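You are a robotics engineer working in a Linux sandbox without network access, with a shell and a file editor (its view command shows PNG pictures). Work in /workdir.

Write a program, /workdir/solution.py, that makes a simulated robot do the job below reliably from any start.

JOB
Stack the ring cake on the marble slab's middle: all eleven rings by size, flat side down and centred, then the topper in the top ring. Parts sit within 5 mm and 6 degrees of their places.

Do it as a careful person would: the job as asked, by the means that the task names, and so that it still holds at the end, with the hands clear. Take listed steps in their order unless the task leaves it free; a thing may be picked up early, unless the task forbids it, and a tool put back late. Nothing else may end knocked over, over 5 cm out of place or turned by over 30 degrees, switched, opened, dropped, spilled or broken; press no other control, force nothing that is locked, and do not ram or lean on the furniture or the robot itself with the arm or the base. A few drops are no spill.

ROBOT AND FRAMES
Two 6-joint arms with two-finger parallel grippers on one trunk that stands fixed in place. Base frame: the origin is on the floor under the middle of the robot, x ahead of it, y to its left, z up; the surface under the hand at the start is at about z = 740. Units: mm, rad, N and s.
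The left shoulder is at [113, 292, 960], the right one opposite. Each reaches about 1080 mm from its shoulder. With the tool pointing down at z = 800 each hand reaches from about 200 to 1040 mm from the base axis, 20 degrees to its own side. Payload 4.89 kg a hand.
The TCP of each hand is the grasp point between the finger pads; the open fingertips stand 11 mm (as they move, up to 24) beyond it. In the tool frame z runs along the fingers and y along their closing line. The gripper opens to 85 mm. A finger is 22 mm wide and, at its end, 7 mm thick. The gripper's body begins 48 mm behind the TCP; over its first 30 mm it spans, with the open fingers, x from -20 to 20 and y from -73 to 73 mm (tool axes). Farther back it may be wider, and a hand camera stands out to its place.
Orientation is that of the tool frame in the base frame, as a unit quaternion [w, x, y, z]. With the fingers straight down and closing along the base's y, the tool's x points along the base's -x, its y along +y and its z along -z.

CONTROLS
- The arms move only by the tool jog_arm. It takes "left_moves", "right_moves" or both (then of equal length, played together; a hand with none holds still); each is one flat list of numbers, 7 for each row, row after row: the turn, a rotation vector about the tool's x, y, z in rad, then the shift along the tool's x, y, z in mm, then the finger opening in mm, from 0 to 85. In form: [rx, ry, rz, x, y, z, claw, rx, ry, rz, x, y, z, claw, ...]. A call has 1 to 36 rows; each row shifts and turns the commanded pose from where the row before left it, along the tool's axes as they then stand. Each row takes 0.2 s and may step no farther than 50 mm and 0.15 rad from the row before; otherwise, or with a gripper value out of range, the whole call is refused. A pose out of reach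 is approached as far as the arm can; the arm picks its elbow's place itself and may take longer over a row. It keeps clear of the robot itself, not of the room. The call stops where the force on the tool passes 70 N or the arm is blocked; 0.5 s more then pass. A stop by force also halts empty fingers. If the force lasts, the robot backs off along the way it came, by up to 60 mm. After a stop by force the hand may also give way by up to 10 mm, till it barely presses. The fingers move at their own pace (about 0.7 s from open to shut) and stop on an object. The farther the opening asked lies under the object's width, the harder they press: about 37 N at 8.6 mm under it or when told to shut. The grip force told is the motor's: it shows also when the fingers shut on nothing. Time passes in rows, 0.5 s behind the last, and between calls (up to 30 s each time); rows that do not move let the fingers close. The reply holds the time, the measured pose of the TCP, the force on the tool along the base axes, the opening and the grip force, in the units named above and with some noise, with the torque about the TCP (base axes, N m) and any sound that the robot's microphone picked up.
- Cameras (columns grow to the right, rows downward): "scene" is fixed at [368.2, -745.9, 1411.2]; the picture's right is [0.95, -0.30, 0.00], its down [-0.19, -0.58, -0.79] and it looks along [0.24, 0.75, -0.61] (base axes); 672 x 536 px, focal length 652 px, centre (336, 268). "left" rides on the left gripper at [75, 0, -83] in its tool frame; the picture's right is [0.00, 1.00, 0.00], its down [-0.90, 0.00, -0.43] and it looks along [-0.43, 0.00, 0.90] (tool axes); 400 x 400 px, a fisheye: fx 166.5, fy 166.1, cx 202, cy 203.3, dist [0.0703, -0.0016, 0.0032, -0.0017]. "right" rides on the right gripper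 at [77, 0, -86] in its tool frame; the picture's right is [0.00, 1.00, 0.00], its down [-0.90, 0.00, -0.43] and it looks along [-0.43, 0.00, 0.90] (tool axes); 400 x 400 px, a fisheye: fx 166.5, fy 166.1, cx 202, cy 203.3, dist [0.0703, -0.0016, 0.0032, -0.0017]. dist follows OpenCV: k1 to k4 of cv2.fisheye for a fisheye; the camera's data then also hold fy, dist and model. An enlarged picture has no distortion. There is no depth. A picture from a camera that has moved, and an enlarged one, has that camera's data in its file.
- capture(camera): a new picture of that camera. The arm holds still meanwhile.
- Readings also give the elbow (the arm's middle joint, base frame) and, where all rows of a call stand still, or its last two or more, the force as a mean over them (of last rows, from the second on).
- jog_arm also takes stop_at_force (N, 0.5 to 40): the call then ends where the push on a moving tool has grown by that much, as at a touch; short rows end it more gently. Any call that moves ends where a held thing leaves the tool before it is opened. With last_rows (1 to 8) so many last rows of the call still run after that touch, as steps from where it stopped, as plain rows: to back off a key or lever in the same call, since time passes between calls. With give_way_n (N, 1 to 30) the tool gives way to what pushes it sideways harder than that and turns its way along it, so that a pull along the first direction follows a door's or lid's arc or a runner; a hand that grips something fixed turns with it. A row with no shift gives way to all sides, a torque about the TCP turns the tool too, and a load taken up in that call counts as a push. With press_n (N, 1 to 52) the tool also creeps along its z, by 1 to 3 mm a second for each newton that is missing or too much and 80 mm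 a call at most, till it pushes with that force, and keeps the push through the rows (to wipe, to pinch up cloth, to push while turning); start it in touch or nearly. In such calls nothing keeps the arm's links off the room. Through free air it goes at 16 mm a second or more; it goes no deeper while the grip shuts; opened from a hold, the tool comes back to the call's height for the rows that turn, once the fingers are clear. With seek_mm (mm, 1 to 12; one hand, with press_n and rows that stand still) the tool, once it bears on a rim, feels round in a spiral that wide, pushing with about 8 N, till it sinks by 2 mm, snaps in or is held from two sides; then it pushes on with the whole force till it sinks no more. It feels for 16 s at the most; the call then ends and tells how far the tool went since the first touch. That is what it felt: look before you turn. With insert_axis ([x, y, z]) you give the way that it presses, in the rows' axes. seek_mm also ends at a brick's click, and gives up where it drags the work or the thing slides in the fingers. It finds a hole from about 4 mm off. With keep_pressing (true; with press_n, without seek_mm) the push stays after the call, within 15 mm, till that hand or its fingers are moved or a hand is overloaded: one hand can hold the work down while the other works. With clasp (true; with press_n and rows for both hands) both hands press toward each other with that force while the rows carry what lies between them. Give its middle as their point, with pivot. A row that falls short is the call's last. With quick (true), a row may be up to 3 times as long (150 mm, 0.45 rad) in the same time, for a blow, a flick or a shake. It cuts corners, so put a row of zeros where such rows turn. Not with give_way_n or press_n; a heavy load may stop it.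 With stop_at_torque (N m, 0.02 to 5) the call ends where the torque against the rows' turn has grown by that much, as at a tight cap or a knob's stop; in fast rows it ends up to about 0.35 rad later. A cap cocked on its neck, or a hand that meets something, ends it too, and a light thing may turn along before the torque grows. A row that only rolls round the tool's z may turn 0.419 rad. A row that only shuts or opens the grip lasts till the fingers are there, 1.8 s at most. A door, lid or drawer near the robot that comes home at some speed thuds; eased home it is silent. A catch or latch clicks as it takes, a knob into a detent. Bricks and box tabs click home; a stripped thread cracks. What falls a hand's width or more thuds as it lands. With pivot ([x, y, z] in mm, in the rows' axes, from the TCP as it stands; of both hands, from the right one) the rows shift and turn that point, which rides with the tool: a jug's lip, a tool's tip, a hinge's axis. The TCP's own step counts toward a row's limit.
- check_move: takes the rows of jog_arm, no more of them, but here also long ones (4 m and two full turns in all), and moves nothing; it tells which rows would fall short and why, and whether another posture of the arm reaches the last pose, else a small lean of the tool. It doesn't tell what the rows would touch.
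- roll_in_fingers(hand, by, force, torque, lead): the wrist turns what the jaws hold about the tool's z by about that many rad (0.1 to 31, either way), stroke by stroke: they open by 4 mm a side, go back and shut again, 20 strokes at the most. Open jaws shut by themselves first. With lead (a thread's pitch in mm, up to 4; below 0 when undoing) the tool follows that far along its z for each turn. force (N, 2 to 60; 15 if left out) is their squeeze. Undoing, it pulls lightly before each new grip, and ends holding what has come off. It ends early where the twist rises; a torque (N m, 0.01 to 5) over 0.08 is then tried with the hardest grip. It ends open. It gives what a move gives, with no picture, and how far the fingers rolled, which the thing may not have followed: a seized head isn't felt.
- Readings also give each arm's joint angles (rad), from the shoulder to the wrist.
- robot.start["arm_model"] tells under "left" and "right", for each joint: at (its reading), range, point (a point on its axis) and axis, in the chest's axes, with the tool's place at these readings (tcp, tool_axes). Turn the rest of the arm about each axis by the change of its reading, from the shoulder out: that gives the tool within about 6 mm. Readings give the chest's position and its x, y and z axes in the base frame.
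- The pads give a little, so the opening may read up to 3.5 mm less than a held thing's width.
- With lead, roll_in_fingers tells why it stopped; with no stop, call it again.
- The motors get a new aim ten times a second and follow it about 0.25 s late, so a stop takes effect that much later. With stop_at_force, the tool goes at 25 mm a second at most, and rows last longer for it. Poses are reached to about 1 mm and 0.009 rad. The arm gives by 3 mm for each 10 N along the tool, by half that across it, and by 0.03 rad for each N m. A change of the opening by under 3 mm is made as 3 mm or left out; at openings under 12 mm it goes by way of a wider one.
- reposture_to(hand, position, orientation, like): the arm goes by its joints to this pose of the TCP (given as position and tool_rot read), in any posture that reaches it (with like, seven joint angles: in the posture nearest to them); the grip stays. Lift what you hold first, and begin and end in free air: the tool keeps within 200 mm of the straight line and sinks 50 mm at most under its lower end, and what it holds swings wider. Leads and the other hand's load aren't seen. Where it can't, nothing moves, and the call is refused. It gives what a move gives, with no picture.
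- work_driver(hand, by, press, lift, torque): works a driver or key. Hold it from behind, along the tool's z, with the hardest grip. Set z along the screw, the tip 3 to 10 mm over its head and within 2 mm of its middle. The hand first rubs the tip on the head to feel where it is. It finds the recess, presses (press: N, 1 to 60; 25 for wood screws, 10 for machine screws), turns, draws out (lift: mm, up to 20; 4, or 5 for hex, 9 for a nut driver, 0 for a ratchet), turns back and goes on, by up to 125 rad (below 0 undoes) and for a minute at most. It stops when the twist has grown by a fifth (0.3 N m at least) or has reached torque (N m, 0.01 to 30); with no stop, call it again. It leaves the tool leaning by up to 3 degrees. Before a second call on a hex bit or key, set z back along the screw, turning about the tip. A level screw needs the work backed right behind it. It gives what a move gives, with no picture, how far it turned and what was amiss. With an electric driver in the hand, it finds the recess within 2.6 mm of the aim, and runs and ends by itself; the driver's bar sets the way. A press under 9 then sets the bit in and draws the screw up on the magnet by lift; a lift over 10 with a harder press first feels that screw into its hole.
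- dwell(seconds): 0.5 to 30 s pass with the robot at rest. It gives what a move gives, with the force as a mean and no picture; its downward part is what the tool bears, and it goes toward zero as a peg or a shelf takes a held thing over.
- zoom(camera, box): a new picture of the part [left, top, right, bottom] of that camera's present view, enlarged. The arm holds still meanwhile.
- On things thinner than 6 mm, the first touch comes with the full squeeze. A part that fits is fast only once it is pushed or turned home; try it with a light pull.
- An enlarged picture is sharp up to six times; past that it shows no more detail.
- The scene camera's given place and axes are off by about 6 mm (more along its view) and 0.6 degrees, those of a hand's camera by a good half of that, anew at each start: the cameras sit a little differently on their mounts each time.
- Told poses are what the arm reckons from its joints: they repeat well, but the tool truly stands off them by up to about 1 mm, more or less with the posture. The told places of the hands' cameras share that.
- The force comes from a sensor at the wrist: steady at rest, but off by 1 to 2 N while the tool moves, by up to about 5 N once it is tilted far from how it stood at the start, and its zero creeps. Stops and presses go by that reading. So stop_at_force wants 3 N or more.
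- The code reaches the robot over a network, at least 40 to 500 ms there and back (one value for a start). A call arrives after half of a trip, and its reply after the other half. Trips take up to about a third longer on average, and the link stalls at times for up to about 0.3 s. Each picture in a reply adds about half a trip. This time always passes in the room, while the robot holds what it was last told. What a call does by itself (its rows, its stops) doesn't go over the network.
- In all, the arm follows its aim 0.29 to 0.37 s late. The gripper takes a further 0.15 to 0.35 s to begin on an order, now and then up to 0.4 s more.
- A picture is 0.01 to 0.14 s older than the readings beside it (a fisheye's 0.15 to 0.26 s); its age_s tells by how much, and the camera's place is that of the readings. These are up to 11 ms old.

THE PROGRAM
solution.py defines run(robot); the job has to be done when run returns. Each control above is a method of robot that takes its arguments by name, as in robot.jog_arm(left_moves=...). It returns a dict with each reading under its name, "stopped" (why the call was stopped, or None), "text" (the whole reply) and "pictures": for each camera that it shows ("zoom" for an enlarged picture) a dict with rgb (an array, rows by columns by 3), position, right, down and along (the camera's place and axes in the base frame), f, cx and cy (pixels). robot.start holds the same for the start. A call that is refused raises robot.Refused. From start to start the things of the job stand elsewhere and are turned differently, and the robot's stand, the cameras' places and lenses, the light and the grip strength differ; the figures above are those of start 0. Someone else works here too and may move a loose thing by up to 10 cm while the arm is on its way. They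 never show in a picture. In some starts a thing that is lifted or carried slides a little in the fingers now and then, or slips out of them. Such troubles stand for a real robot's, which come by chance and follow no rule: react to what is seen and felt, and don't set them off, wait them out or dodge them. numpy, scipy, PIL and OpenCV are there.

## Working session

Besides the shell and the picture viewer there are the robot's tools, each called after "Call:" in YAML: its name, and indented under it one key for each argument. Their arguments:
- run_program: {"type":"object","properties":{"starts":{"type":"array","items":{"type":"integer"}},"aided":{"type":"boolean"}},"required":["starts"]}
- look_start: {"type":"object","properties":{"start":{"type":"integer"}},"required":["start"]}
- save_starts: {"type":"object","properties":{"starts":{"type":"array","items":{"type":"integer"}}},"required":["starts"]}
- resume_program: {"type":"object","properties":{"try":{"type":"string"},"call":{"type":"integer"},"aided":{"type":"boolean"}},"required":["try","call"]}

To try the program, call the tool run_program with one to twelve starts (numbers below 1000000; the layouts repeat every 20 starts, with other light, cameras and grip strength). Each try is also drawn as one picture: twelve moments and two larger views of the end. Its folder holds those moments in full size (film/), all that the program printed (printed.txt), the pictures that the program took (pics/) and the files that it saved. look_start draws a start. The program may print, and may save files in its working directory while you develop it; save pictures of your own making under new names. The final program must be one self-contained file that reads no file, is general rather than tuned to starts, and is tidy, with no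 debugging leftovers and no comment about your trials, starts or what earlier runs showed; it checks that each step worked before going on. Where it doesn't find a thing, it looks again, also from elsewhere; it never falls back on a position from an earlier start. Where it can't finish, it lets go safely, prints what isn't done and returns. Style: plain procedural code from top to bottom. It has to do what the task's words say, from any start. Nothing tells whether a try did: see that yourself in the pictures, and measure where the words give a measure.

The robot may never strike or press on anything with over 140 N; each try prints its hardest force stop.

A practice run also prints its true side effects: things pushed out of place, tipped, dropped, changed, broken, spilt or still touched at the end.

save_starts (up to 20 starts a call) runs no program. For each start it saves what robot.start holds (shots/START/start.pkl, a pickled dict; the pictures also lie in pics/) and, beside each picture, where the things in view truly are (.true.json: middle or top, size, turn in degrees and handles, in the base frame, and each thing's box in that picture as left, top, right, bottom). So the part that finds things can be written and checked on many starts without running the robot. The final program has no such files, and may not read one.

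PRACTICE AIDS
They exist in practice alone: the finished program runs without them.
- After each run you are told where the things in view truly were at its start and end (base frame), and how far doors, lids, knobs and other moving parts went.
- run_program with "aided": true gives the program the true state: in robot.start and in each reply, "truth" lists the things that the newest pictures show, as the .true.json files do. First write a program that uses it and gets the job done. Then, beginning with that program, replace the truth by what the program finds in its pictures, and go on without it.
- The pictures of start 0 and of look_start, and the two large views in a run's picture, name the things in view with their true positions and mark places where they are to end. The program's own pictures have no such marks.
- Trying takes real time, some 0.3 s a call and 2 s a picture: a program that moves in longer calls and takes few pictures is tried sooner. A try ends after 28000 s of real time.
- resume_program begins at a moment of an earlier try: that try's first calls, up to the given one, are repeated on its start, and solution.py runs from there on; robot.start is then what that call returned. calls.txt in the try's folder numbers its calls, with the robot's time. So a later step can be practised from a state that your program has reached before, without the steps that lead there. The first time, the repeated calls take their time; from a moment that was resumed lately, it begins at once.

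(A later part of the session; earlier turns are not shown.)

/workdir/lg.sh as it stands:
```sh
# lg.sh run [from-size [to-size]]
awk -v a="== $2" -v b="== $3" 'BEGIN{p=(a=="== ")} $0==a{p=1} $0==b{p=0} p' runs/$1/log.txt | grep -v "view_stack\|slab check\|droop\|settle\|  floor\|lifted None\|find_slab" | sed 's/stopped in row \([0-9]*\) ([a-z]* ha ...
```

```bash
cd /workdir && cp final_v1.py solution.py; r=$(ls runs | tail -1); sh lg.sh $r | grep "==\|rest\|FAILED\|nothing\|STAND" | cut -c1-100 | sed 's/err.*tt/tt/; s/inspect //; s/inspect: nothing.*/-/' | tr '\n' ';'; grep FAILED runs/$r/log.txt | cut -c1-420
```

```text
== round 0; rest 0.97 0.66 tt 0; -; rest 0.45 100.99 tt 138; rest 0.21 101.96 tt 138; rest 0.79 137.91 tt 138; STAND UP; MOVE FAILED in hover the pose was not reached [ 904.5 -360. 1003.1] clock: 943.0 left_position: [45; MOVE FAILED in rescue_topper the pose was not reached [ 904. -360.8 1006.6] clock: 944.1 left_posit; rest 0.78 138.00 tt 138; STAND UP; MOVE FAILED in hover the pose was not reached [ 905.5 -357.8 1003.7] clock: 964.5 left_position: [4; MOVE FAILED in rescue_topper the pose was not reached [ 904.9 -358.8 1006.3] clock: 965.6 left_posi; rest 0.78 138.23 tt 138; STAND UP; MOVE FAILED in hover the pose was not reached [ 902.9 -359.9 1003.5] clock: 985.9 left_position: [4; MOVE FAILED in rescue_topper the pose was not reached [ 902.8 -360.8 1007.5] clock: 987.0 left_posi; MOVE FAILED in hover the pose was not reached [ 899.1 -346.1 1005.8] clock: 988.6 left_position: [4; MOVE FAILED in hover the pose was not reached [ 905.9 -336.1 1005.1] clock: 990.5 left_position: [4; rest 0.61 53.04 tt 138; STAND UP; rest 0.97 101.82 tt 102; STAND UP; rest 0.97 102.09 tt 102; STAND UP; rest 1.00 53.01 tt 53; STAND UP; rest 1.00 0.17 tt 0;== round 1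; rest 0.28 53.33 tt 138; -; MOVE FAILED in hover the pose was not reached [ 918. 248.9 1003.3] clock: 1307.0 left_position: [91; -; rest 0.69 138.20 tt 138; STAND UP; MOVE FAILED in hover stopped in row 13 (left hand): the arm was blocked; the commanded pose is now ; MOVE FAILED in rescue_topper stopped in row 1 (left hand): the arm was blocked; the commanded pose ; rest 0.68 137.89 tt 138; STAND UP; MOVE FAILED in hover stopped in row 14 (left hand): the arm was blocked; the commanded pose is now ; MOVE FAILED in rescue_topper stopped in row 1 (left hand): the arm was blocked (forearm on somethin; rest 0.68 137.86 tt 138; STAND UP; MOVE FAILED in hover stopped in row 14 (left hand): the arm was blocked; the commanded pose is now ; MOVE FAILED in rescue_topper stopped in row 1 (left hand): the arm was blocked; the commanded pose ; rest 0.67 137.93 tt 138; STAND UP; MOVE FAILED in hover stopped in row 14 (left hand): the arm was blocked (forearm on something outsi; rest 0.67 138.50 tt 138; STAND UP; MOVE FAILED in hover stopped in row 14 (left hand): the arm was blocked (forearm on something outsi; MOVE FAILED in rescue_topper stopped in row 1 (left hand): the arm was blocked (forearm on somethin; rest 0.67 137.94 tt 138; STAND UP; MOVE FAILED in hover stopped in row 13 (left hand): the arm was blocked; the commanded pose is now ; MOVE FAILED in rescue_topper stopped in row 1 (left hand): the arm was blocked; the commanded pose ; rest 0.67 137.99 tt 138; STAND UP; MOVE FAILED in hover stopped in row 14 (left hand): the arm was blocked; the commanded pose is now ; MOVE FAILED in rescue_topper stopped in row 1 (left hand): the arm was blocked; the commanded pose ; rest 0.67 137.91 tt 138; STAND UP; MOVE FAILED in hover stopped in row 13 (left hand): the arm was blocked; the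 commanded pose is now ; MOVE FAILED in rescue_topper stopped in row 1 (left hand): the arm was blocked; the commanded pose ; rest 0.66 138.21 tt 138; STAND UP; MOVE FAILED in hover stopped in row 14 (left hand): the arm was blocked; the commanded pose is now ; rest 0.68 138.12 tt 138; STAND UP; MOVE FAILED in hover stopped in row 14 (left hand): the arm was blocked; the commanded pose is now ; MOVE FAILED in rescue_topper stopped in row 1 (left hand): the arm was blocked; the commanded pose ; rest 0.67 138.21 tt 138; STAND UP; MOVE FAILED in hover stopped in row 13 (left hand): the arm was blocked; the commanded pose is now ; MOVE FAILED in rescue_topper stopped in row 1 (left hand): the arm was blocked; the commanded pose ; rest 0.68 138.59 tt 138; STAND UP; MOVE FAILED in hover stopped in row 14 (left hand): the arm was blocked (forearm on something outsi; rest 0.67 137.71 tt 138; STAND UP; MOVE FAILED in hover stopped in row 14 (left hand): the arm was blocked (forearm on something outsi; MOVE FAILED in rescue_topper stopped in row 1 (left hand): the arm was blocked; the commanded pose ; rest 0.68 138.10 tt 138; STAND UP; MOVE FAILED in hover stopped in row 14 (left hand): the arm was blocked; the commanded pose is now ; rest 0.68 137.85 tt 138; STAND UP; MOVE FAILED in hover stopped in row 14 (left hand): the arm was blocked; the commanded pose is now ; MOVE FAILED in rescue_topper stopped in row 1 (left hand): the arm was blocked; the commanded pose ; rest 0.67 137.97 tt 138; STAND UP; MOVE FAILED in hover stopped in row 13 (left hand): the arm was blocked; the commanded pose is now ; MOVE FAILED in rescue_topper stopped in row 1 (left hand): the arm was blocked; the commanded pose ; rest 0.67 137.78 tt 138; STAND UP; MOVE FAILED in hover stopped in row 13 (left hand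): the arm was blocked; the commanded pose is now ; MOVE FAILED in rescue_topper stopped in row 1 (left hand): the arm was blocked; the commanded pose ; rest 0.67 137.90 tt 138; STAND UP; MOVE FAILED in hover stopped in row 13 (left hand): the arm was blocked (forearm on something outsi; MOVE FAILED in rescue_topper stopped in row 1 (left hand): the arm was blocked; the commanded pose ; rest 0.67 138.06 tt 138; STAND UP; MOVE FAILED in hover stopped in row 14 (left hand): the arm was blocked (forearm on something outsi; MOVE FAILED in rescue_topper stopped in row 1 (left hand): the arm was blocked (forearm on somethin; rest 0.68 137.83 tt 138; STAND UP; MOVE FAILED in hover stopped in row 13 (left hand): the arm was blocked; the commanded pose is now ; MOVE FAILED in rescue_topper stopped in row 1 (left hand): the arm was blocked; the commanded pose ; rest 0.67 138.09 tt 138; STAND UP; MOVE FAILED in hover stopped in row 13 (left hand): the arm was blocked; the commanded pose is now ; MOVE FAILED in rescue_topper stopped in row 1 (left hand): the arm was blocked; the commanded pose ; rest 0.68 137.99 tt 138; STAND UP; MOVE FAILED in hover stopped in row 14 (left hand): the arm was blocked; the commanded pose is now ; rest 0.67 137.91 tt 138; STAND UP; MOVE FAILED in hover stopped in row 14 (left hand): the arm was blocked; the commanded pose is now ; MOVE FAILED in rescue_topper stopped in row 1 (left hand): the arm was blocked; the commanded pose ; rest 0.67 138.46 tt 138; STAND UP; MOVE FAILED in hover stopped in row 14 (left hand): the arm was blocked; the commanded pose is now ; MOVE FAILED in rescue_topper stopped in row 1 (left hand): the arm was blocked; the commanded pose ;  MOVE FAILED in hover the pose was not reached [ 904.5 -360.  1003.1] clock: 943.0 left_position: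 [451.0, 471.0, 1006.0] left_tool_rot: [-0.004, 0.003, 1.0, -0.001] left_ft_force: [-0.5, 0.0, -0.4] left_moment: [0.02, -0.09, 0.01] left_gripper_width: 85.0 left_finger_force: 0.0 left_joint angles: [-0.476, -0.236, 0.0, 2.131, 1.888, 1.573, -0.482] left_elbow: [-25.2, 3
  MOVE FAILED in rescue_topper the pose was not reached [ 904.  -360.8 1006.6] clock: 944.1 left_position: [450.9, 471.0, 1006.0] left_tool_rot: [-0.004, 0.003, 1.0, -0.001] left_ft_force: [-0.6, 0.0, -0.4] left_moment: [0.03, -0.11, 0.01] left_gripper_width: 85.0 left_finger_force: 0.1 left_joint angles: [-0.476, -0.236, 0.0, 2.131, 1.888, 1.573, -0.482] left_elbow: [-25.2, 3
  MOVE FAILED in hover the pose was not reached [ 905.5 -357.8 1003.7] clock: 964.5 left_position: [450.9, 471.2, 1005.8] left_tool_rot: [-0.004, 0.003, 1.0, -0.001] left_ft_force: [-0.3, 0.2, -0.1] left_moment: [0.01, -0.05, 0.0] left_gripper_width: 85.0 left_finger_force: 0.0 left_joint angles: [-0.476, -0.236, 0.0, 2.131, 1.888, 1.573, -0.482] left_elbow: [-25.2, 36
  MOVE FAILED in rescue_topper the pose was not reached [ 904.9 -358.8 1006.3] clock: 965.6 left_position: [450.9, 471.1, 1005.8] left_tool_rot: [-0.004, 0.003, 1.0, -0.001] left_ft_force: [-0.2, 0.1, -0.3] left_moment: [0.03, -0.05, 0.01] left_gripper_width: 85.0 left_finger_force: 0.0 left_joint angles: [-0.476, -0.236, 0.0, 2.131, 1.888, 1.573, -0.482] left_elbow: [-25.2, 3
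  MOVE FAILED in hover the pose was not reached [ 902.9 -359.9 1003.5] clock: 985.9 left_position: [451.0, 471.1, 1005.7] left_tool_rot: [-0.004, 0.003, 1.0, -0.001] left_ft_force: [0.1, 0.2, -0.7] left_moment: [0.0, 0.01, 0.02] left_gripper_width: 85.0 left_finger_force: 0.1 left_joint angles: [-0.476, -0.236, 0.0, 2.131, 1.888, 1.573, -0.482] left_elbow: [-25.2, 368.
  MOVE FAILED in rescue_topper the pose was not reached [ 902.8 -360.8 1007.5] clock: 987.0 left_position: [451.0, 471.1, 1005.7] left_tool_rot: [-0.004, 0.003, 1.0, -0.001] left_ft_force: [0.1, 0.4, -0.7] left_moment: [-0.03, 0.0, 0.01] left_gripper_width: 85.0 left_finger_force: 0.1 left_joint angles: [-0.476, -0.236, 0.0, 2.131, 1.888, 1.573, -0.482] left_elbow: [-25.2, 368
  MOVE FAILED in hover the pose was not reached [ 899.1 -346.1 1005.8] clock: 988.6 left_position: [451.0, 471.2, 1005.6] left_tool_rot: [-0.004, 0.003, 1.0, -0.001] left_ft_force: [0.4, 0.4, -0.4] left_moment: [-0.03, 0.05, 0.02] left_gripper_width: 85.0 left_finger_force: 0.1 left_joint angles: [-0.476, -0.236, 0.0, 2.131, 1.888, 1.573, -0.482] left_elbow: [-25.2, 36
  MOVE FAILED in hover the pose was not reached [ 905.9 -336.1 1005.1] clock: 990.5 left_position: [450.9, 471.2, 1005.7] left_tool_rot: [-0.004, 0.003, 1.0, -0.001] left_ft_force: [0.1, 0.0, -0.1] left_moment: [0.01, -0.02, 0.0] left_gripper_width: 85.0 left_finger_force: 0.1 left_joint angles: [-0.476, -0.236, 0.0, 2.131, 1.888, 1.573, -0.482] left_elbow: [-25.2, 368
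  MOVE FAILED in hover the pose was not reached [ 918.   248.9 1003.3] clock: 1307.0 left_position: [918.0, 248.9, 1003.3] left_tool_rot: [-0.001, -0.581, 0.814, 0.001] left_ft_force: [0.0, -0.5, -0.2] left_moment: [0.09, -0.03, 0.01] left_gripper_width: 84.7 left_finger_force: 0.1 left_joint angles: [0.044, 1.204, 0.0, 0.019, 1.22, 1.573, 1.285] left_elbow: [456.2, 39
  MOVE FAILED in hover stopped in row 13 (left hand): the arm was blocked; the commanded pose is now the measured one [ 828.4  532.1 1003.7] clock: 1352.2 left_position: [828.4, 532.1, 1003.7] left_tool_rot: [-0.05, -0.417, 0.904, -0.08] left_ft_force: [0.1, -0.1, -0.3] left_moment: [0.02, 0.0, -0.03] left_gripper_width: 56.0 left_finger_force: 0.0 left_joint angles: [-0.372, 0.744, 0.0, 0.885, 1.538, 1.405, 0.487] l
  MOVE FAILED in rescue_topper stopped in row 1 (left hand): the arm was blocked; the commanded pose is now the measured one [ 830.6  532.1 1017.5] clock: 1353.4 left_position: [830.6, 532.1, 1017.5] left_tool_rot: [-0.049, -0.417, 0.904, -0.08] left_ft_force: [0.4, -0.5, -1.1] left_moment: [0.09, 0.03, -0.03] left_gripper_width: 56.0 left_finger_force: 0.0 left_joint angles: [-0.37, 0.747, 0.0, 0.845, 1.504, 1.405, 
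  MOVE FAILED in hover stopped in row 14 (left hand): the arm was blocked; the commanded pose is now the measured one [ 826.8  532.3 1004.5] clock: 1374.4 left_position: [826.8, 532.3, 1004.5] left_tool_rot: [-0.052, -0.488, 0.867, -0.087] left_ft_force: [-0.2, -0.1, -0.8] left_moment: [0.01, -0.06, -0.01] left_gripper_width: 56.0 left_finger_force: 0.0 left_joint angles: [-0.379, 0.728, 0.0, 0.916, 1.564, 1.382, 0.6
  MOVE FAILED in rescue_topper stopped in row 1 (left hand): the arm was blocked (forearm on something outside); the commanded pose is now the measured one [ 827.1  531.9 1005.7] clock: 1375.4 left_position: [827.1, 531.9, 1005.7] left_tool_rot: [-0.052, -0.488, 0.867, -0.087] left_ft_force: [0.3, -0.1, -1.3] left_moment: [-0.01, 0.03, -0.03] left_gripper_width: 56.0 left_finger_force: 0.1 left_joint angles: [-0.379,
  MOVE FAILED in hover stopped in row 14 (left hand): the arm was blocked; the commanded pose is now the measured one [ 826.8  534.6 1003.6] clock: 1396.9 left_position: [826.8, 534.6, 1003.6] left_tool_rot: [-0.046, -0.479, 0.872, -0.089] left_ft_force: [0.1, -0.1, -0.2] left_moment: [0.02, 0.0, -0.02] left_gripper_width: 56.0 left_finger_force: 0.1 left_joint angles: [-0.382, 0.721, 0.0, 0.93, 1.58, 1.382, 0.616] l
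  MOVE FAILED in rescue_topper stopped in row 1 (left hand): the arm was blocked; the commanded pose is now the measured one [ 827.3  534.2 1006.3] clock: 1398.0 left_position: [827.3, 534.2, 1006.3] left_tool_rot: [-0.046, -0.479, 0.872, -0.089] left_ft_force: [0.0, -0.6, 0.1] left_moment: [0.1, -0.02, -0.01] left_gripper_width: 56.0 left_finger_force: 0.0 left_joint angles: [-0.38, 0.723, 0.0, 0.922, 1.573, 1.382, 
  MOVE FAILED in hover stopped in row 14 (left hand): the arm was blocked (forearm on something outside); the commanded pose is now the measured one [ 820.8  523.8 1003.4] clock: 1420.1 left_position: [820.8, 523.8, 1003.4] left_tool_rot: [-0.052, -0.527, 0.843, -0.094] left_ft_force: [0.1, 0.0, -1.1] left_moment: [-0.02, -0.02, -0.01] left_gripper_width: 56.0 left_finger_force: 0.0 left_joint angles: [-0.375, 0.695,
  MOVE FAILED in hover stopped in row 14 (left hand): the arm was blocked (forearm on something outside); the commanded pose is now the measured one [ 825.4  533.5 1004. ] clock: 1442.6 left_position: [825.4, 533.5, 1004.0] left_tool_rot: [-0.051, -0.507, 0.855, -0.092] left_ft_force: [0.6, -0.6, -0.7] left_moment: [0.07, 0.08, -0.03] left_gripper_width: 56.0 left_finger_force: 0.0 left_joint angles: [-0.384, 0.717, 
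  MOVE FAILED in rescue_topper stopped in row 1 (left hand): the arm was blocked (forearm on something outside); the commanded pose is now the measured one [ 825.4  533.  1004.9] clock: 1443.6 left_position: [825.4, 533.0, 1004.9] left_tool_rot: [-0.052, -0.507, 0.855, -0.092] left_ft_force: [0.2, -0.5, -0.7] left_moment: [0.05, 0.01, -0.02] left_gripper_width: 56.0 left_finger_force: 0.0 left_joint angles: [-0.384, 
  MOVE FAILED in hover stopped in row 13 (left hand): the arm was blocked; the commanded pose is now the measured one [ 828.   532.1 1004.1] clock: 1464.9 left_position: [828.0, 532.1, 1004.1] left_tool_rot: [-0.051, -0.448, 0.889, -0.081] left_ft_force: [0.1, -0.5, -0.8] left_moment: [0.06, 0.01, -0.04] left_gripper_width: 56.0 left_finger_force: 0.0 left_joint angles: [-0.374, 0.74, 0.0, 0.892, 1.543, 1.4, 0.553] l
  MOVE FAILED in rescue_topper stopped in row 1 (left hand): the arm was blocked; the commanded pose is now the measured one [ 827.8  531.8 1006. ] clock: 1465.9 left_position: [827.8, 531.8, 1006.0] left_tool_rot: [-0.052, -0.447, 0.889, -0.081] left_ft_force: [0.9, -0.2, -0.6] left_moment: [0.03, 0.1, -0.08] left_gripper_width: 56.0 left_finger_force: 0.0 left_joint angles: [-0.372, 0.74, 0.0, 0.887, 1.536, 1.4, 0.
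  MOVE FAILED in hover stopped in row 14 (left hand): the arm was blocked; the commanded pose is now the measured one [ 826.5  532.7 1005.1] clock: 1487.2 left_position: [826.5, 532.7, 1005.1] left_tool_rot: [-0.049, -0.467, 0.878, -0.088] left_ft_force: [0.3, -0.5, -1.1] left_moment: [0.07, 0.02, -0.06] left_gripper_width: 56.0 left_finger_force: 0.1 left_joint angles: [-0.379, 0.726, 0.0, 0.916, 1.562, 1.384, 0.592
  MOVE FAILED in rescue_topper stopped in row 1 (left hand): the arm was blocked; the commanded pose is now the measured one [ 826.4  532.4 1006.2] clock: 1488.2 left_position: [826.4, 532.4, 1006.2] left_tool_rot: [-0.05, -0.467, 0.878, -0.088] left_ft_force: [-0.1, -0.4, -0.7] left_moment: [0.05, -0.02, -0.03] left_gripper_width: 56.0 left_finger_force: 0.0 left_joint angles: [-0.379, 0.726, 0.0, 0.913, 1.559, 1.38
  MOVE FAILED in hover stopped in row 13 (left hand): the arm was blocked; the commanded pose is now the measured one [ 829.4  532.  1004. ] clock: 1509.1 left_position: [829.4, 532.0, 1004.0] left_tool_rot: [-0.052, -0.417, 0.904, -0.078] left_ft_force: [-0.3, -0.3, -0.2] left_moment: [0.07, -0.03, -0.04] left_gripper_width: 56.0 left_finger_force: 0.1 left_joint angles: [-0.368, 0.749, 0.0, 0.873, 1.527, 1.41, 0.48
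  MOVE FAILED in rescue_topper stopped in row 1 (left hand): the arm was blocked; the commanded pose is now the measured one [ 830.6  532.1 1009.8] clock: 1510.2 left_position: [830.6, 532.1, 1009.8] left_tool_rot: [-0.051, -0.416, 0.905, -0.078] left_ft_force: [0.6, -0.2, -0.5] left_moment: [0.06, 0.09, -0.04] left_gripper_width: 56.0 left_finger_force: 0.1 left_joint angles: [-0.368, 0.752, 0.0, 0.853, 1.513, 1.408
  MOVE FAILED in hover stopped in row 14 (left hand): the arm was blocked; the commanded pose is now the measured one [ 825.   518.4 1006.5] clock: 1531.8 left_position: [825.0, 518.4, 1006.5] left_tool_rot: [-0.061, -0.464, 0.88, -0.084] left_ft_force: [0.4, -0.2, -0.8] left_moment: [0.05, 0.04, -0.04] left_gripper_width: 56.0 left_finger_force: 0.2 left_joint angles: [-0.36, 0.73, 0.0, 0.899, 1.529, 1.389, 0.6] lef
  MOVE FAILED in hover stopped in row 14 (left hand): the arm was blocked; the commanded pose is now the measured one [ 826.5  531.7 1003.1] clock: 1554.0 left_position: [826.5, 531.7, 1003.1] left_tool_rot: [-0.054, -0.472, 0.876, -0.084] left_ft_force: [0.1, -0.4, -0.5] left_moment: [0.07, 0.0, -0.02] left_gripper_width: 56.0 left_finger_force: 0.0 left_joint angles: [-0.375, 0.735, 0.0, 0.904, 1.55, 1.391, 0.606] 
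  MOVE FAILED in rescue_topper stopped in row 1 (left hand): the arm was blocked; the commanded pose is now the measured one [ 827.4  531.3 1006. ] clock: 1555.1 left_position: [827.4, 531.3, 1006.0] left_tool_rot: [-0.053, -0.472, 0.876, -0.084] left_ft_force: [-0.1, 0.2, -0.3] left_moment: [-0.02, -0.02, -0.02] left_gripper_width: 56.0 left_finger_force: 0.1 left_joint angles: [-0.375, 0.735, 0.0, 0.895, 1.543, 1.3
  MOVE FAILED in hover stopped in row 13 (left hand): the arm was blocked; the commanded pose is now the measured one [ 827.8  533.7 1003.5] clock: 1576.2 left_position: [827.8, 533.7, 1003.5] left_tool_rot: [-0.047, -0.446, 0.89, -0.081] left_ft_force: [0.4, -0.2, -0.5] left_moment: [0.04, 0.06, -0.04] left_gripper_width: 56.0 left_finger_force: 0.2 left_joint angles: [-0.375, 0.733, 0.0, 0.906, 1.559, 1.4, 0.546] l
  MOVE FAILED in rescue_topper stopped in row 1 (left hand): the arm was blocked; the commanded pose is now the measured one [ 828.9  533.9 1014.9] clock: 1577.2 left_position: [828.9, 533.9, 1014.9] left_tool_rot: [-0.046, -0.446, 0.89, -0.081] left_ft_force: [-0.2, -0.4, -0.3] left_moment: [0.08, -0.07, -0.03] left_gripper_width: 56.0 left_finger_force: 0.1 left_joint angles: [-0.375, 0.735, 0.0, 0.874, 1.531, 1.40
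  MOVE FAILED in hover stopped in row 14 (left hand): the arm was blocked (forearm on something outside); the commanded pose is now the measured one [ 823.   519.5 1004.6] clock: 1599.4 left_position: [823.0, 519.5, 1004.6] left_tool_rot: [-0.057, -0.504, 0.857, -0.089] left_ft_force: [0.7, 0.2, -0.3] left_moment: [0.0, 0.1, -0.04] left_gripper_width: 56.0 left_finger_force: 0.1 left_joint angles: [-0.367, 0.712, 0.0
  MOVE FAILED in hover stopped in row 14 (left hand): the arm was blocked (forearm on something outside); the commanded pose is now the measured one [ 826.9  533.3 1004.3] clock: 1621.8 left_position: [826.9, 533.3, 1004.3] left_tool_rot: [-0.051, -0.487, 0.868, -0.086] left_ft_force: [0.6, 0.1, -0.1] left_moment: [-0.01, 0.09, -0.03] left_gripper_width: 56.0 left_finger_force: 0.0 left_joint angles: [-0.379, 0.728, 
  MOVE FAILED in rescue_topper stopped in row 1 (left hand): the arm was blocked; the commanded pose is now the measured one [ 826.8  533.1 1006.1] clock: 1622.8 left_position: [826.8, 533.1, 1006.1] left_tool_rot: [-0.05, -0.486, 0.868, -0.085] left_ft_force: [0.6, 0.5, -0.8] left_moment: [-0.07, 0.08, -0.05] left_gripper_width: 56.0 left_finger_force: 0.2 left_joint angles: [-0.379, 0.726, 0.0, 0.913, 1.56, 1.388, 
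  MOVE FAILED in hover stopped in row 14 (left hand): the arm was blocked; the commanded pose is now the measured one [ 820.9  519.7 1003.6] clock: 1645.0 left_position: [820.9, 519.7, 1003.6] left_tool_rot: [-0.059, -0.494, 0.863, -0.09] left_ft_force: [0.2, 0.3, -0.9] left_moment: [-0.02, 0.01, -0.04] left_gripper_width: 56.0 left_finger_force: 0.1 left_joint angles: [-0.368, 0.709, 0.0, 0.948, 1.567, 1.374, 0.665]
  MOVE FAILED in hover stopped in row 14 (left hand): the arm was blocked; the commanded pose is now the measured one [ 825.   532.9 1003.5] clock: 1667.4 left_position: [825.0, 532.9, 1003.5] left_tool_rot: [-0.053, -0.5, 0.86, -0.09] left_ft_force: [0.7, 0.3, -0.3] left_moment: [-0.02, 0.08, -0.05] left_gripper_width: 56.0 left_finger_force: 0.0 left_joint angles: [-0.382, 0.721, 0.0, 0.93, 1.573, 1.377, 0.663] lef
  MOVE FAILED in rescue_topper stopped in row 1 (left hand): the arm was blocked; the commanded pose is now the measured one [ 825.4  532.6 1004.4] clock: 1668.4 left_position: [825.4, 532.6, 1004.4] left_tool_rot: [-0.051, -0.5, 0.86, -0.091] left_ft_force: [0.3, -0.4, -0.5] left_moment: [0.09, 0.05, -0.04] left_gripper_width: 56.0 left_finger_force: 0.0 left_joint angles: [-0.382, 0.721, 0.0, 0.929, 1.573, 1.377, 0
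  MOVE FAILED in hover stopped in row 13 (left hand): the arm was blocked; the commanded pose is now the measured one [ 828.5  532.5 1004.5] clock: 1689.5 left_position: [828.5, 532.5, 1004.5] left_tool_rot: [-0.05, -0.426, 0.9, -0.08] left_ft_force: [0.2, -0.2, -0.1] left_moment: [0.03, -0.01, -0.03] left_gripper_width: 56.0 left_finger_force: 0.1 left_joint angles: [-0.372, 0.744, 0.0, 0.883, 1.534, 1.405, 0.504] l
  MOVE FAILED in rescue_topper stopped in row 1 (left hand): the arm was blocked; the commanded pose is now the measured one [ 828.4  532.1 1006.4] clock: 1690.5 left_position: [828.4, 532.1, 1006.4] left_tool_rot: [-0.051, -0.424, 0.901, -0.08] left_ft_force: [-0.3, 0.2, -0.2] left_moment: [-0.01, -0.06, -0.01] left_gripper_width: 56.0 left_finger_force: 0.0 left_joint angles: [-0.372, 0.745, 0.0, 0.874, 1.527, 1.40
  MOVE FAILED in hover stopped in row 13 (left hand): the arm was blocked; the commanded pose is now the measured one [ 828.2  532.8 1002.9] clock: 1711.4 left_position: [828.2, 532.8, 1002.9] left_tool_rot: [-0.048, -0.436, 0.895, -0.082] left_ft_force: [0.1, 0.0, -0.2] left_moment: [0.03, 0.01, -0.04] left_gripper_width: 56.0 left_finger_force: 0.1 left_joint angles: [-0.374, 0.737, 0.0, 0.901, 1.553, 1.4, 0.527] l
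  MOVE FAILED in rescue_topper stopped in row 1 (left hand): the arm was blocked; the commanded pose is now the measured one [ 829.9  532.6 1008.4] clock: 1712.4 left_position: [829.9, 532.6, 1008.4] left_tool_rot: [-0.048, -0.436, 0.895, -0.082] left_ft_force: [0.4, 0.0, -0.8] left_moment: [0.0, 0.05, -0.07] left_gripper_width: 56.0 left_finger_force: 0.0 left_joint angles: [-0.372, 0.74, 0.0, 0.881, 1.538, 1.4, 0.5
  MOVE FAILED in hover stopped in row 13 (left hand): the arm was blocked (forearm on something outside); the commanded pose is now the measured one [ 827.8  534.1 1004.2] clock: 1733.4 left_position: [827.8, 534.1, 1004.2] left_tool_rot: [-0.046, -0.446, 0.89, -0.083] left_ft_force: [0.4, 0.0, -0.9] left_moment: [0.0, 0.03, -0.05] left_gripper_width: 56.0 left_finger_force: 0.1 left_joint angles: [-0.377, 0.731, 0.0
  MOVE FAILED in rescue_topper stopped in row 1 (left hand): the arm was blocked; the commanded pose is now the measured one [ 828.4  534.1 1008.3] clock: 1734.5 left_position: [828.4, 534.1, 1008.3] left_tool_rot: [-0.045, -0.446, 0.89, -0.083] left_ft_force: [0.6, 0.2, -0.7] left_moment: [-0.03, 0.07, -0.03] left_gripper_width: 56.0 left_finger_force: 0.1 left_joint angles: [-0.377, 0.731, 0.0, 0.897, 1.553, 1.396,
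  MOVE FAILED in hover stopped in row 14 (left hand): the arm was blocked (forearm on something outside); the commanded pose is now the measured one [ 826.2  533.1 1002.8] clock: 1755.5 left_position: [826.2, 533.1, 1002.8] left_tool_rot: [-0.051, -0.524, 0.845, -0.093] left_ft_force: [-0.4, 0.0, -1.2] left_moment: [0.01, -0.08, -0.01] left_gripper_width: 56.0 left_finger_force: 0.1 left_joint angles: [-0.384, 0.717,
  MOVE FAILED in rescue_topper stopped in row 1 (left hand): the arm was blocked (forearm on something outside); the commanded pose is now the measured one [ 826.2  533.1 1004.2] clock: 1756.5 left_position: [826.2, 533.1, 1004.2] left_tool_rot: [-0.051, -0.523, 0.846, -0.093] left_ft_force: [0.2, 0.2, -0.8] left_moment: [-0.04, 0.01, -0.02] left_gripper_width: 56.0 left_finger_force: 0.0 left_joint angles: [-0.384, 
  MOVE FAILED in hover stopped in row 13 (left hand): the arm was blocked; the commanded pose is now the measured one [ 827.9  533.  1004.3] clock: 1777.7 left_position: [827.9, 533.0, 1004.3] left_tool_rot: [-0.049, -0.452, 0.887, -0.083] left_ft_force: [0.2, -0.4, -0.2] left_moment: [0.06, 0.02, -0.04] left_gripper_width: 56.0 left_finger_force: 0.1 left_joint angles: [-0.375, 0.735, 0.0, 0.902, 1.555, 1.396, 0.56]
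  MOVE FAILED in rescue_topper stopped in row 1 (left hand): the arm was blocked; the commanded pose is now the measured one [ 828.5  532.8 1006.6] clock: 1778.7 left_position: [828.5, 532.8, 1006.6] left_tool_rot: [-0.049, -0.451, 0.887, -0.084] left_ft_force: [0.7, -0.3, -1.6] left_moment: [0.03, 0.1, -0.05] left_gripper_width: 56.0 left_finger_force: 0.1 left_joint angles: [-0.375, 0.733, 0.0, 0.895, 1.548, 1.395,
  MOVE FAILED in hover stopped in row 13 (left hand): the arm was blocked; the commanded pose is now the measured one [ 828.5  532.2 1004.2] clock: 1799.9 left_position: [828.5, 532.2, 1004.2] left_tool_rot: [-0.055, -0.415, 0.905, -0.075] left_ft_force: [0.4, -0.6, -0.6] left_moment: [0.1, 0.05, -0.04] left_gripper_width: 56.0 left_finger_force: 0.1 left_joint angles: [-0.368, 0.752, 0.0, 0.864, 1.515, 1.414, 0.483]
  MOVE FAILED in rescue_topper stopped in row 1 (left hand): the arm was blocked; the commanded pose is now the measured one [ 829.2  532.1 1008.2] clock: 1800.9 left_position: [829.2, 532.1, 1008.2] left_tool_rot: [-0.054, -0.415, 0.905, -0.075] left_ft_force: [-0.1, -0.2, -0.3] left_moment: [0.06, 0.0, -0.04] left_gripper_width: 56.0 left_finger_force: 0.2 left_joint angles: [-0.368, 0.754, 0.0, 0.853, 1.508, 1.414
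  MOVE FAILED in hover stopped in row 14 (left hand): the arm was blocked; the commanded pose is now the measured one [ 824.3  519.5 1004.2] clock: 1822.9 left_position: [824.3, 519.5, 1004.2] left_tool_rot: [-0.058, -0.481, 0.87, -0.086] left_ft_force: [-0.4, 0.2, -0.4] left_moment: [-0.01, -0.05, -0.01] left_gripper_width: 56.0 left_finger_force: 0.0 left_joint angles: [-0.363, 0.723, 0.0, 0.92, 1.55, 1.386, 0.639]
  MOVE FAILED in hover stopped in row 14 (left hand): the arm was blocked; the commanded pose is now the measured one [ 826.7  531.8 1004.1] clock: 1845.0 left_position: [826.7, 531.8, 1004.1] left_tool_rot: [-0.054, -0.475, 0.874, -0.082] left_ft_force: [0.6, 0.3, -0.6] left_moment: [-0.04, 0.07, -0.04] left_gripper_width: 56.0 left_finger_force: 0.1 left_joint angles: [-0.375, 0.735, 0.0, 0.901, 1.548, 1.393, 0.614
  MOVE FAILED in rescue_topper stopped in row 1 (left hand): the arm was blocked; the commanded pose is now the measured one [ 827.3  531.7 1006.5] clock: 1846.0 left_position: [827.3, 531.7, 1006.5] left_tool_rot: [-0.054, -0.475, 0.874, -0.082] left_ft_force: [-0.1, 0.2, -1.0] left_moment: [-0.02, -0.02, -0.03] left_gripper_width: 56.0 left_finger_force: 0.1 left_joint angles: [-0.375, 0.735, 0.0, 0.894, 1.541, 1.3
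  MOVE FAILED in hover stopped in row 14 (left hand): the arm was blocked; the commanded pose is now the measured one [ 826.9  532.4 1004.2] clock: 1867.2 left_position: [826.9, 532.4, 1004.2] left_tool_rot: [-0.051, -0.491, 0.865, -0.089] left_ft_force: [0.4, -0.9, -0.5] left_moment: [0.16, 0.05, -0.05] left_gripper_width: 56.0 left_finger_force: 0.1 left_joint angles: [-0.379, 0.726, 0.0, 0.92, 1.566, 1.381, 0.644]
  MOVE FAILED in rescue_topper stopped in row 1 (left hand): the arm was blocked; the commanded pose is now the measured one [ 827.4  532.  1006.1] clock: 1868.3 left_position: [827.4, 532.0, 1006.1] left_tool_rot: [-0.051, -0.49, 0.866, -0.088] left_ft_force: [0.2, 0.0, -0.8] left_moment: [0.01, 0.03, -0.05] left_gripper_width: 56.0 left_finger_force: 0.0 left_joint angles: [-0.379, 0.728, 0.0, 0.913, 1.56, 1.381, 0
```

```bash
cd /workdir; ls; cmp solution.py final_v1.py && echo same; wc -l src/*.py final_v1.py; cat mkfinal.py; cat mktop2.sh; cat mk.sh
```

```text
__pycache__
base.py
dev.py
dv.py
exp_drop.py
exp_free.py
exp_lv.py
exp_push.py
exp_ramp.py
exp_sq.py
exp_sq2.py
exp_top.py
exp_top2.py
exp_wedge.py
exp_wg.py
final_v1.py
icing.pkl
lg.sh
lib.py
mk.sh
mkfinal.py
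mktop.sh
mktop2.sh
phase_data.pkl
pics
probe1.py
probe10.py
probe11.py
probe12.py
probe13.py
probe14.py
probe15.py
probe16.py
probe2.py
probe3.py
probe4.py
probe5.py
probe6.py
probe7.py
probe8.py
probe9.py
probe_common.py
rs.py
runs
sheet.py
shots
sm.sh
solution.py
src
src_old1
src_old2
src_old3
src_old4
src_old5
src_old6
src_old7
src_old8
st.py
st9.py
start0
sv.py
t1.py
t10.py
t11.py
t12.py
t13.py
t14.py
t15.py
t16.py
t17.py
t18.py
t19.py
t2.py
t20.py
t21.py
t22.py
t23.py
t24.py
t25.py
t26.py
t27.py
t28.py
t29.py
t3.py
t30.py
t31.py
t32.py
t33.py
t34.py
t4.py
t40.py
t41.py
t42.py
t43.py
t44.py
t45.py
t46.py
t47.py
t48.py
t49.py
t5.py
t50.py
t51.py
t52.py
t53.py
t54.py
t55.py
t56.py
t57.py
t6.py
t60.py
t61.py
t62.py
t63.py
t64.py
t7.py
t8.py
t9.py
vis.py
same
    49 src/a_head.py
   111 src/b_move.py
   393 src/c_see.py
   575 src/d_job.py
   103 src/z_dev.py
  1098 final_v1.py
  2329 total
import re,glob,py_compile
s=''.join(open(f).read() for f in sorted(glob.glob('/workdir/src/[a-y]_*.py')))
s=re.sub(r'(?m)^ *(log|CARRYING)\(.*\n','',s)
s=s.replace(' + INJECT(size)','').replace('    st = move(','    move(')
s=re.sub(r", tag='\w+'",'',s)
open('/workdir/solution.py','w').write(s); py_compile.compile('/workdir/solution.py',doraise=True)
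# mktop.sh run shot seed rounds
sh mk.sh; (python3 rs.py $1 $2; python3 - $1 <<'P'
import pickle,sys,numpy as np
S=pickle.load(open(f'runs/{sys.argv[1]}/shots.pkl','rb')); m=S[-1]['slab']
print(f"attempts.update({{150:[(np.array([{m[0]+50},{m[1]+290},744.]),np.array([1.,0,0]))],140:[(np.array([{m[0]+50},{m[1]-290},744.]),np.array([1.,0,0]))]}})")
P
echo "SEED,ROUNDS=$3,$4"; cat exp_top2.py; cat <<'P'
_restore = restore
def restore(robot):
    _restore(robot); stacked.setdefault(50, np.array([0.5, 1.0, 0]))
    for h in SIDE: survey(robot, h, slabs[h][:2] + (40, SIDE[h] * 290))
P
) >> solution.py; python3 -m py_compile solution.py
cd /workdir; cat src/[a-y]_*.py > sv.py; cat src/*_*.py > solution.py; python3 -m py_compile solution.py
```

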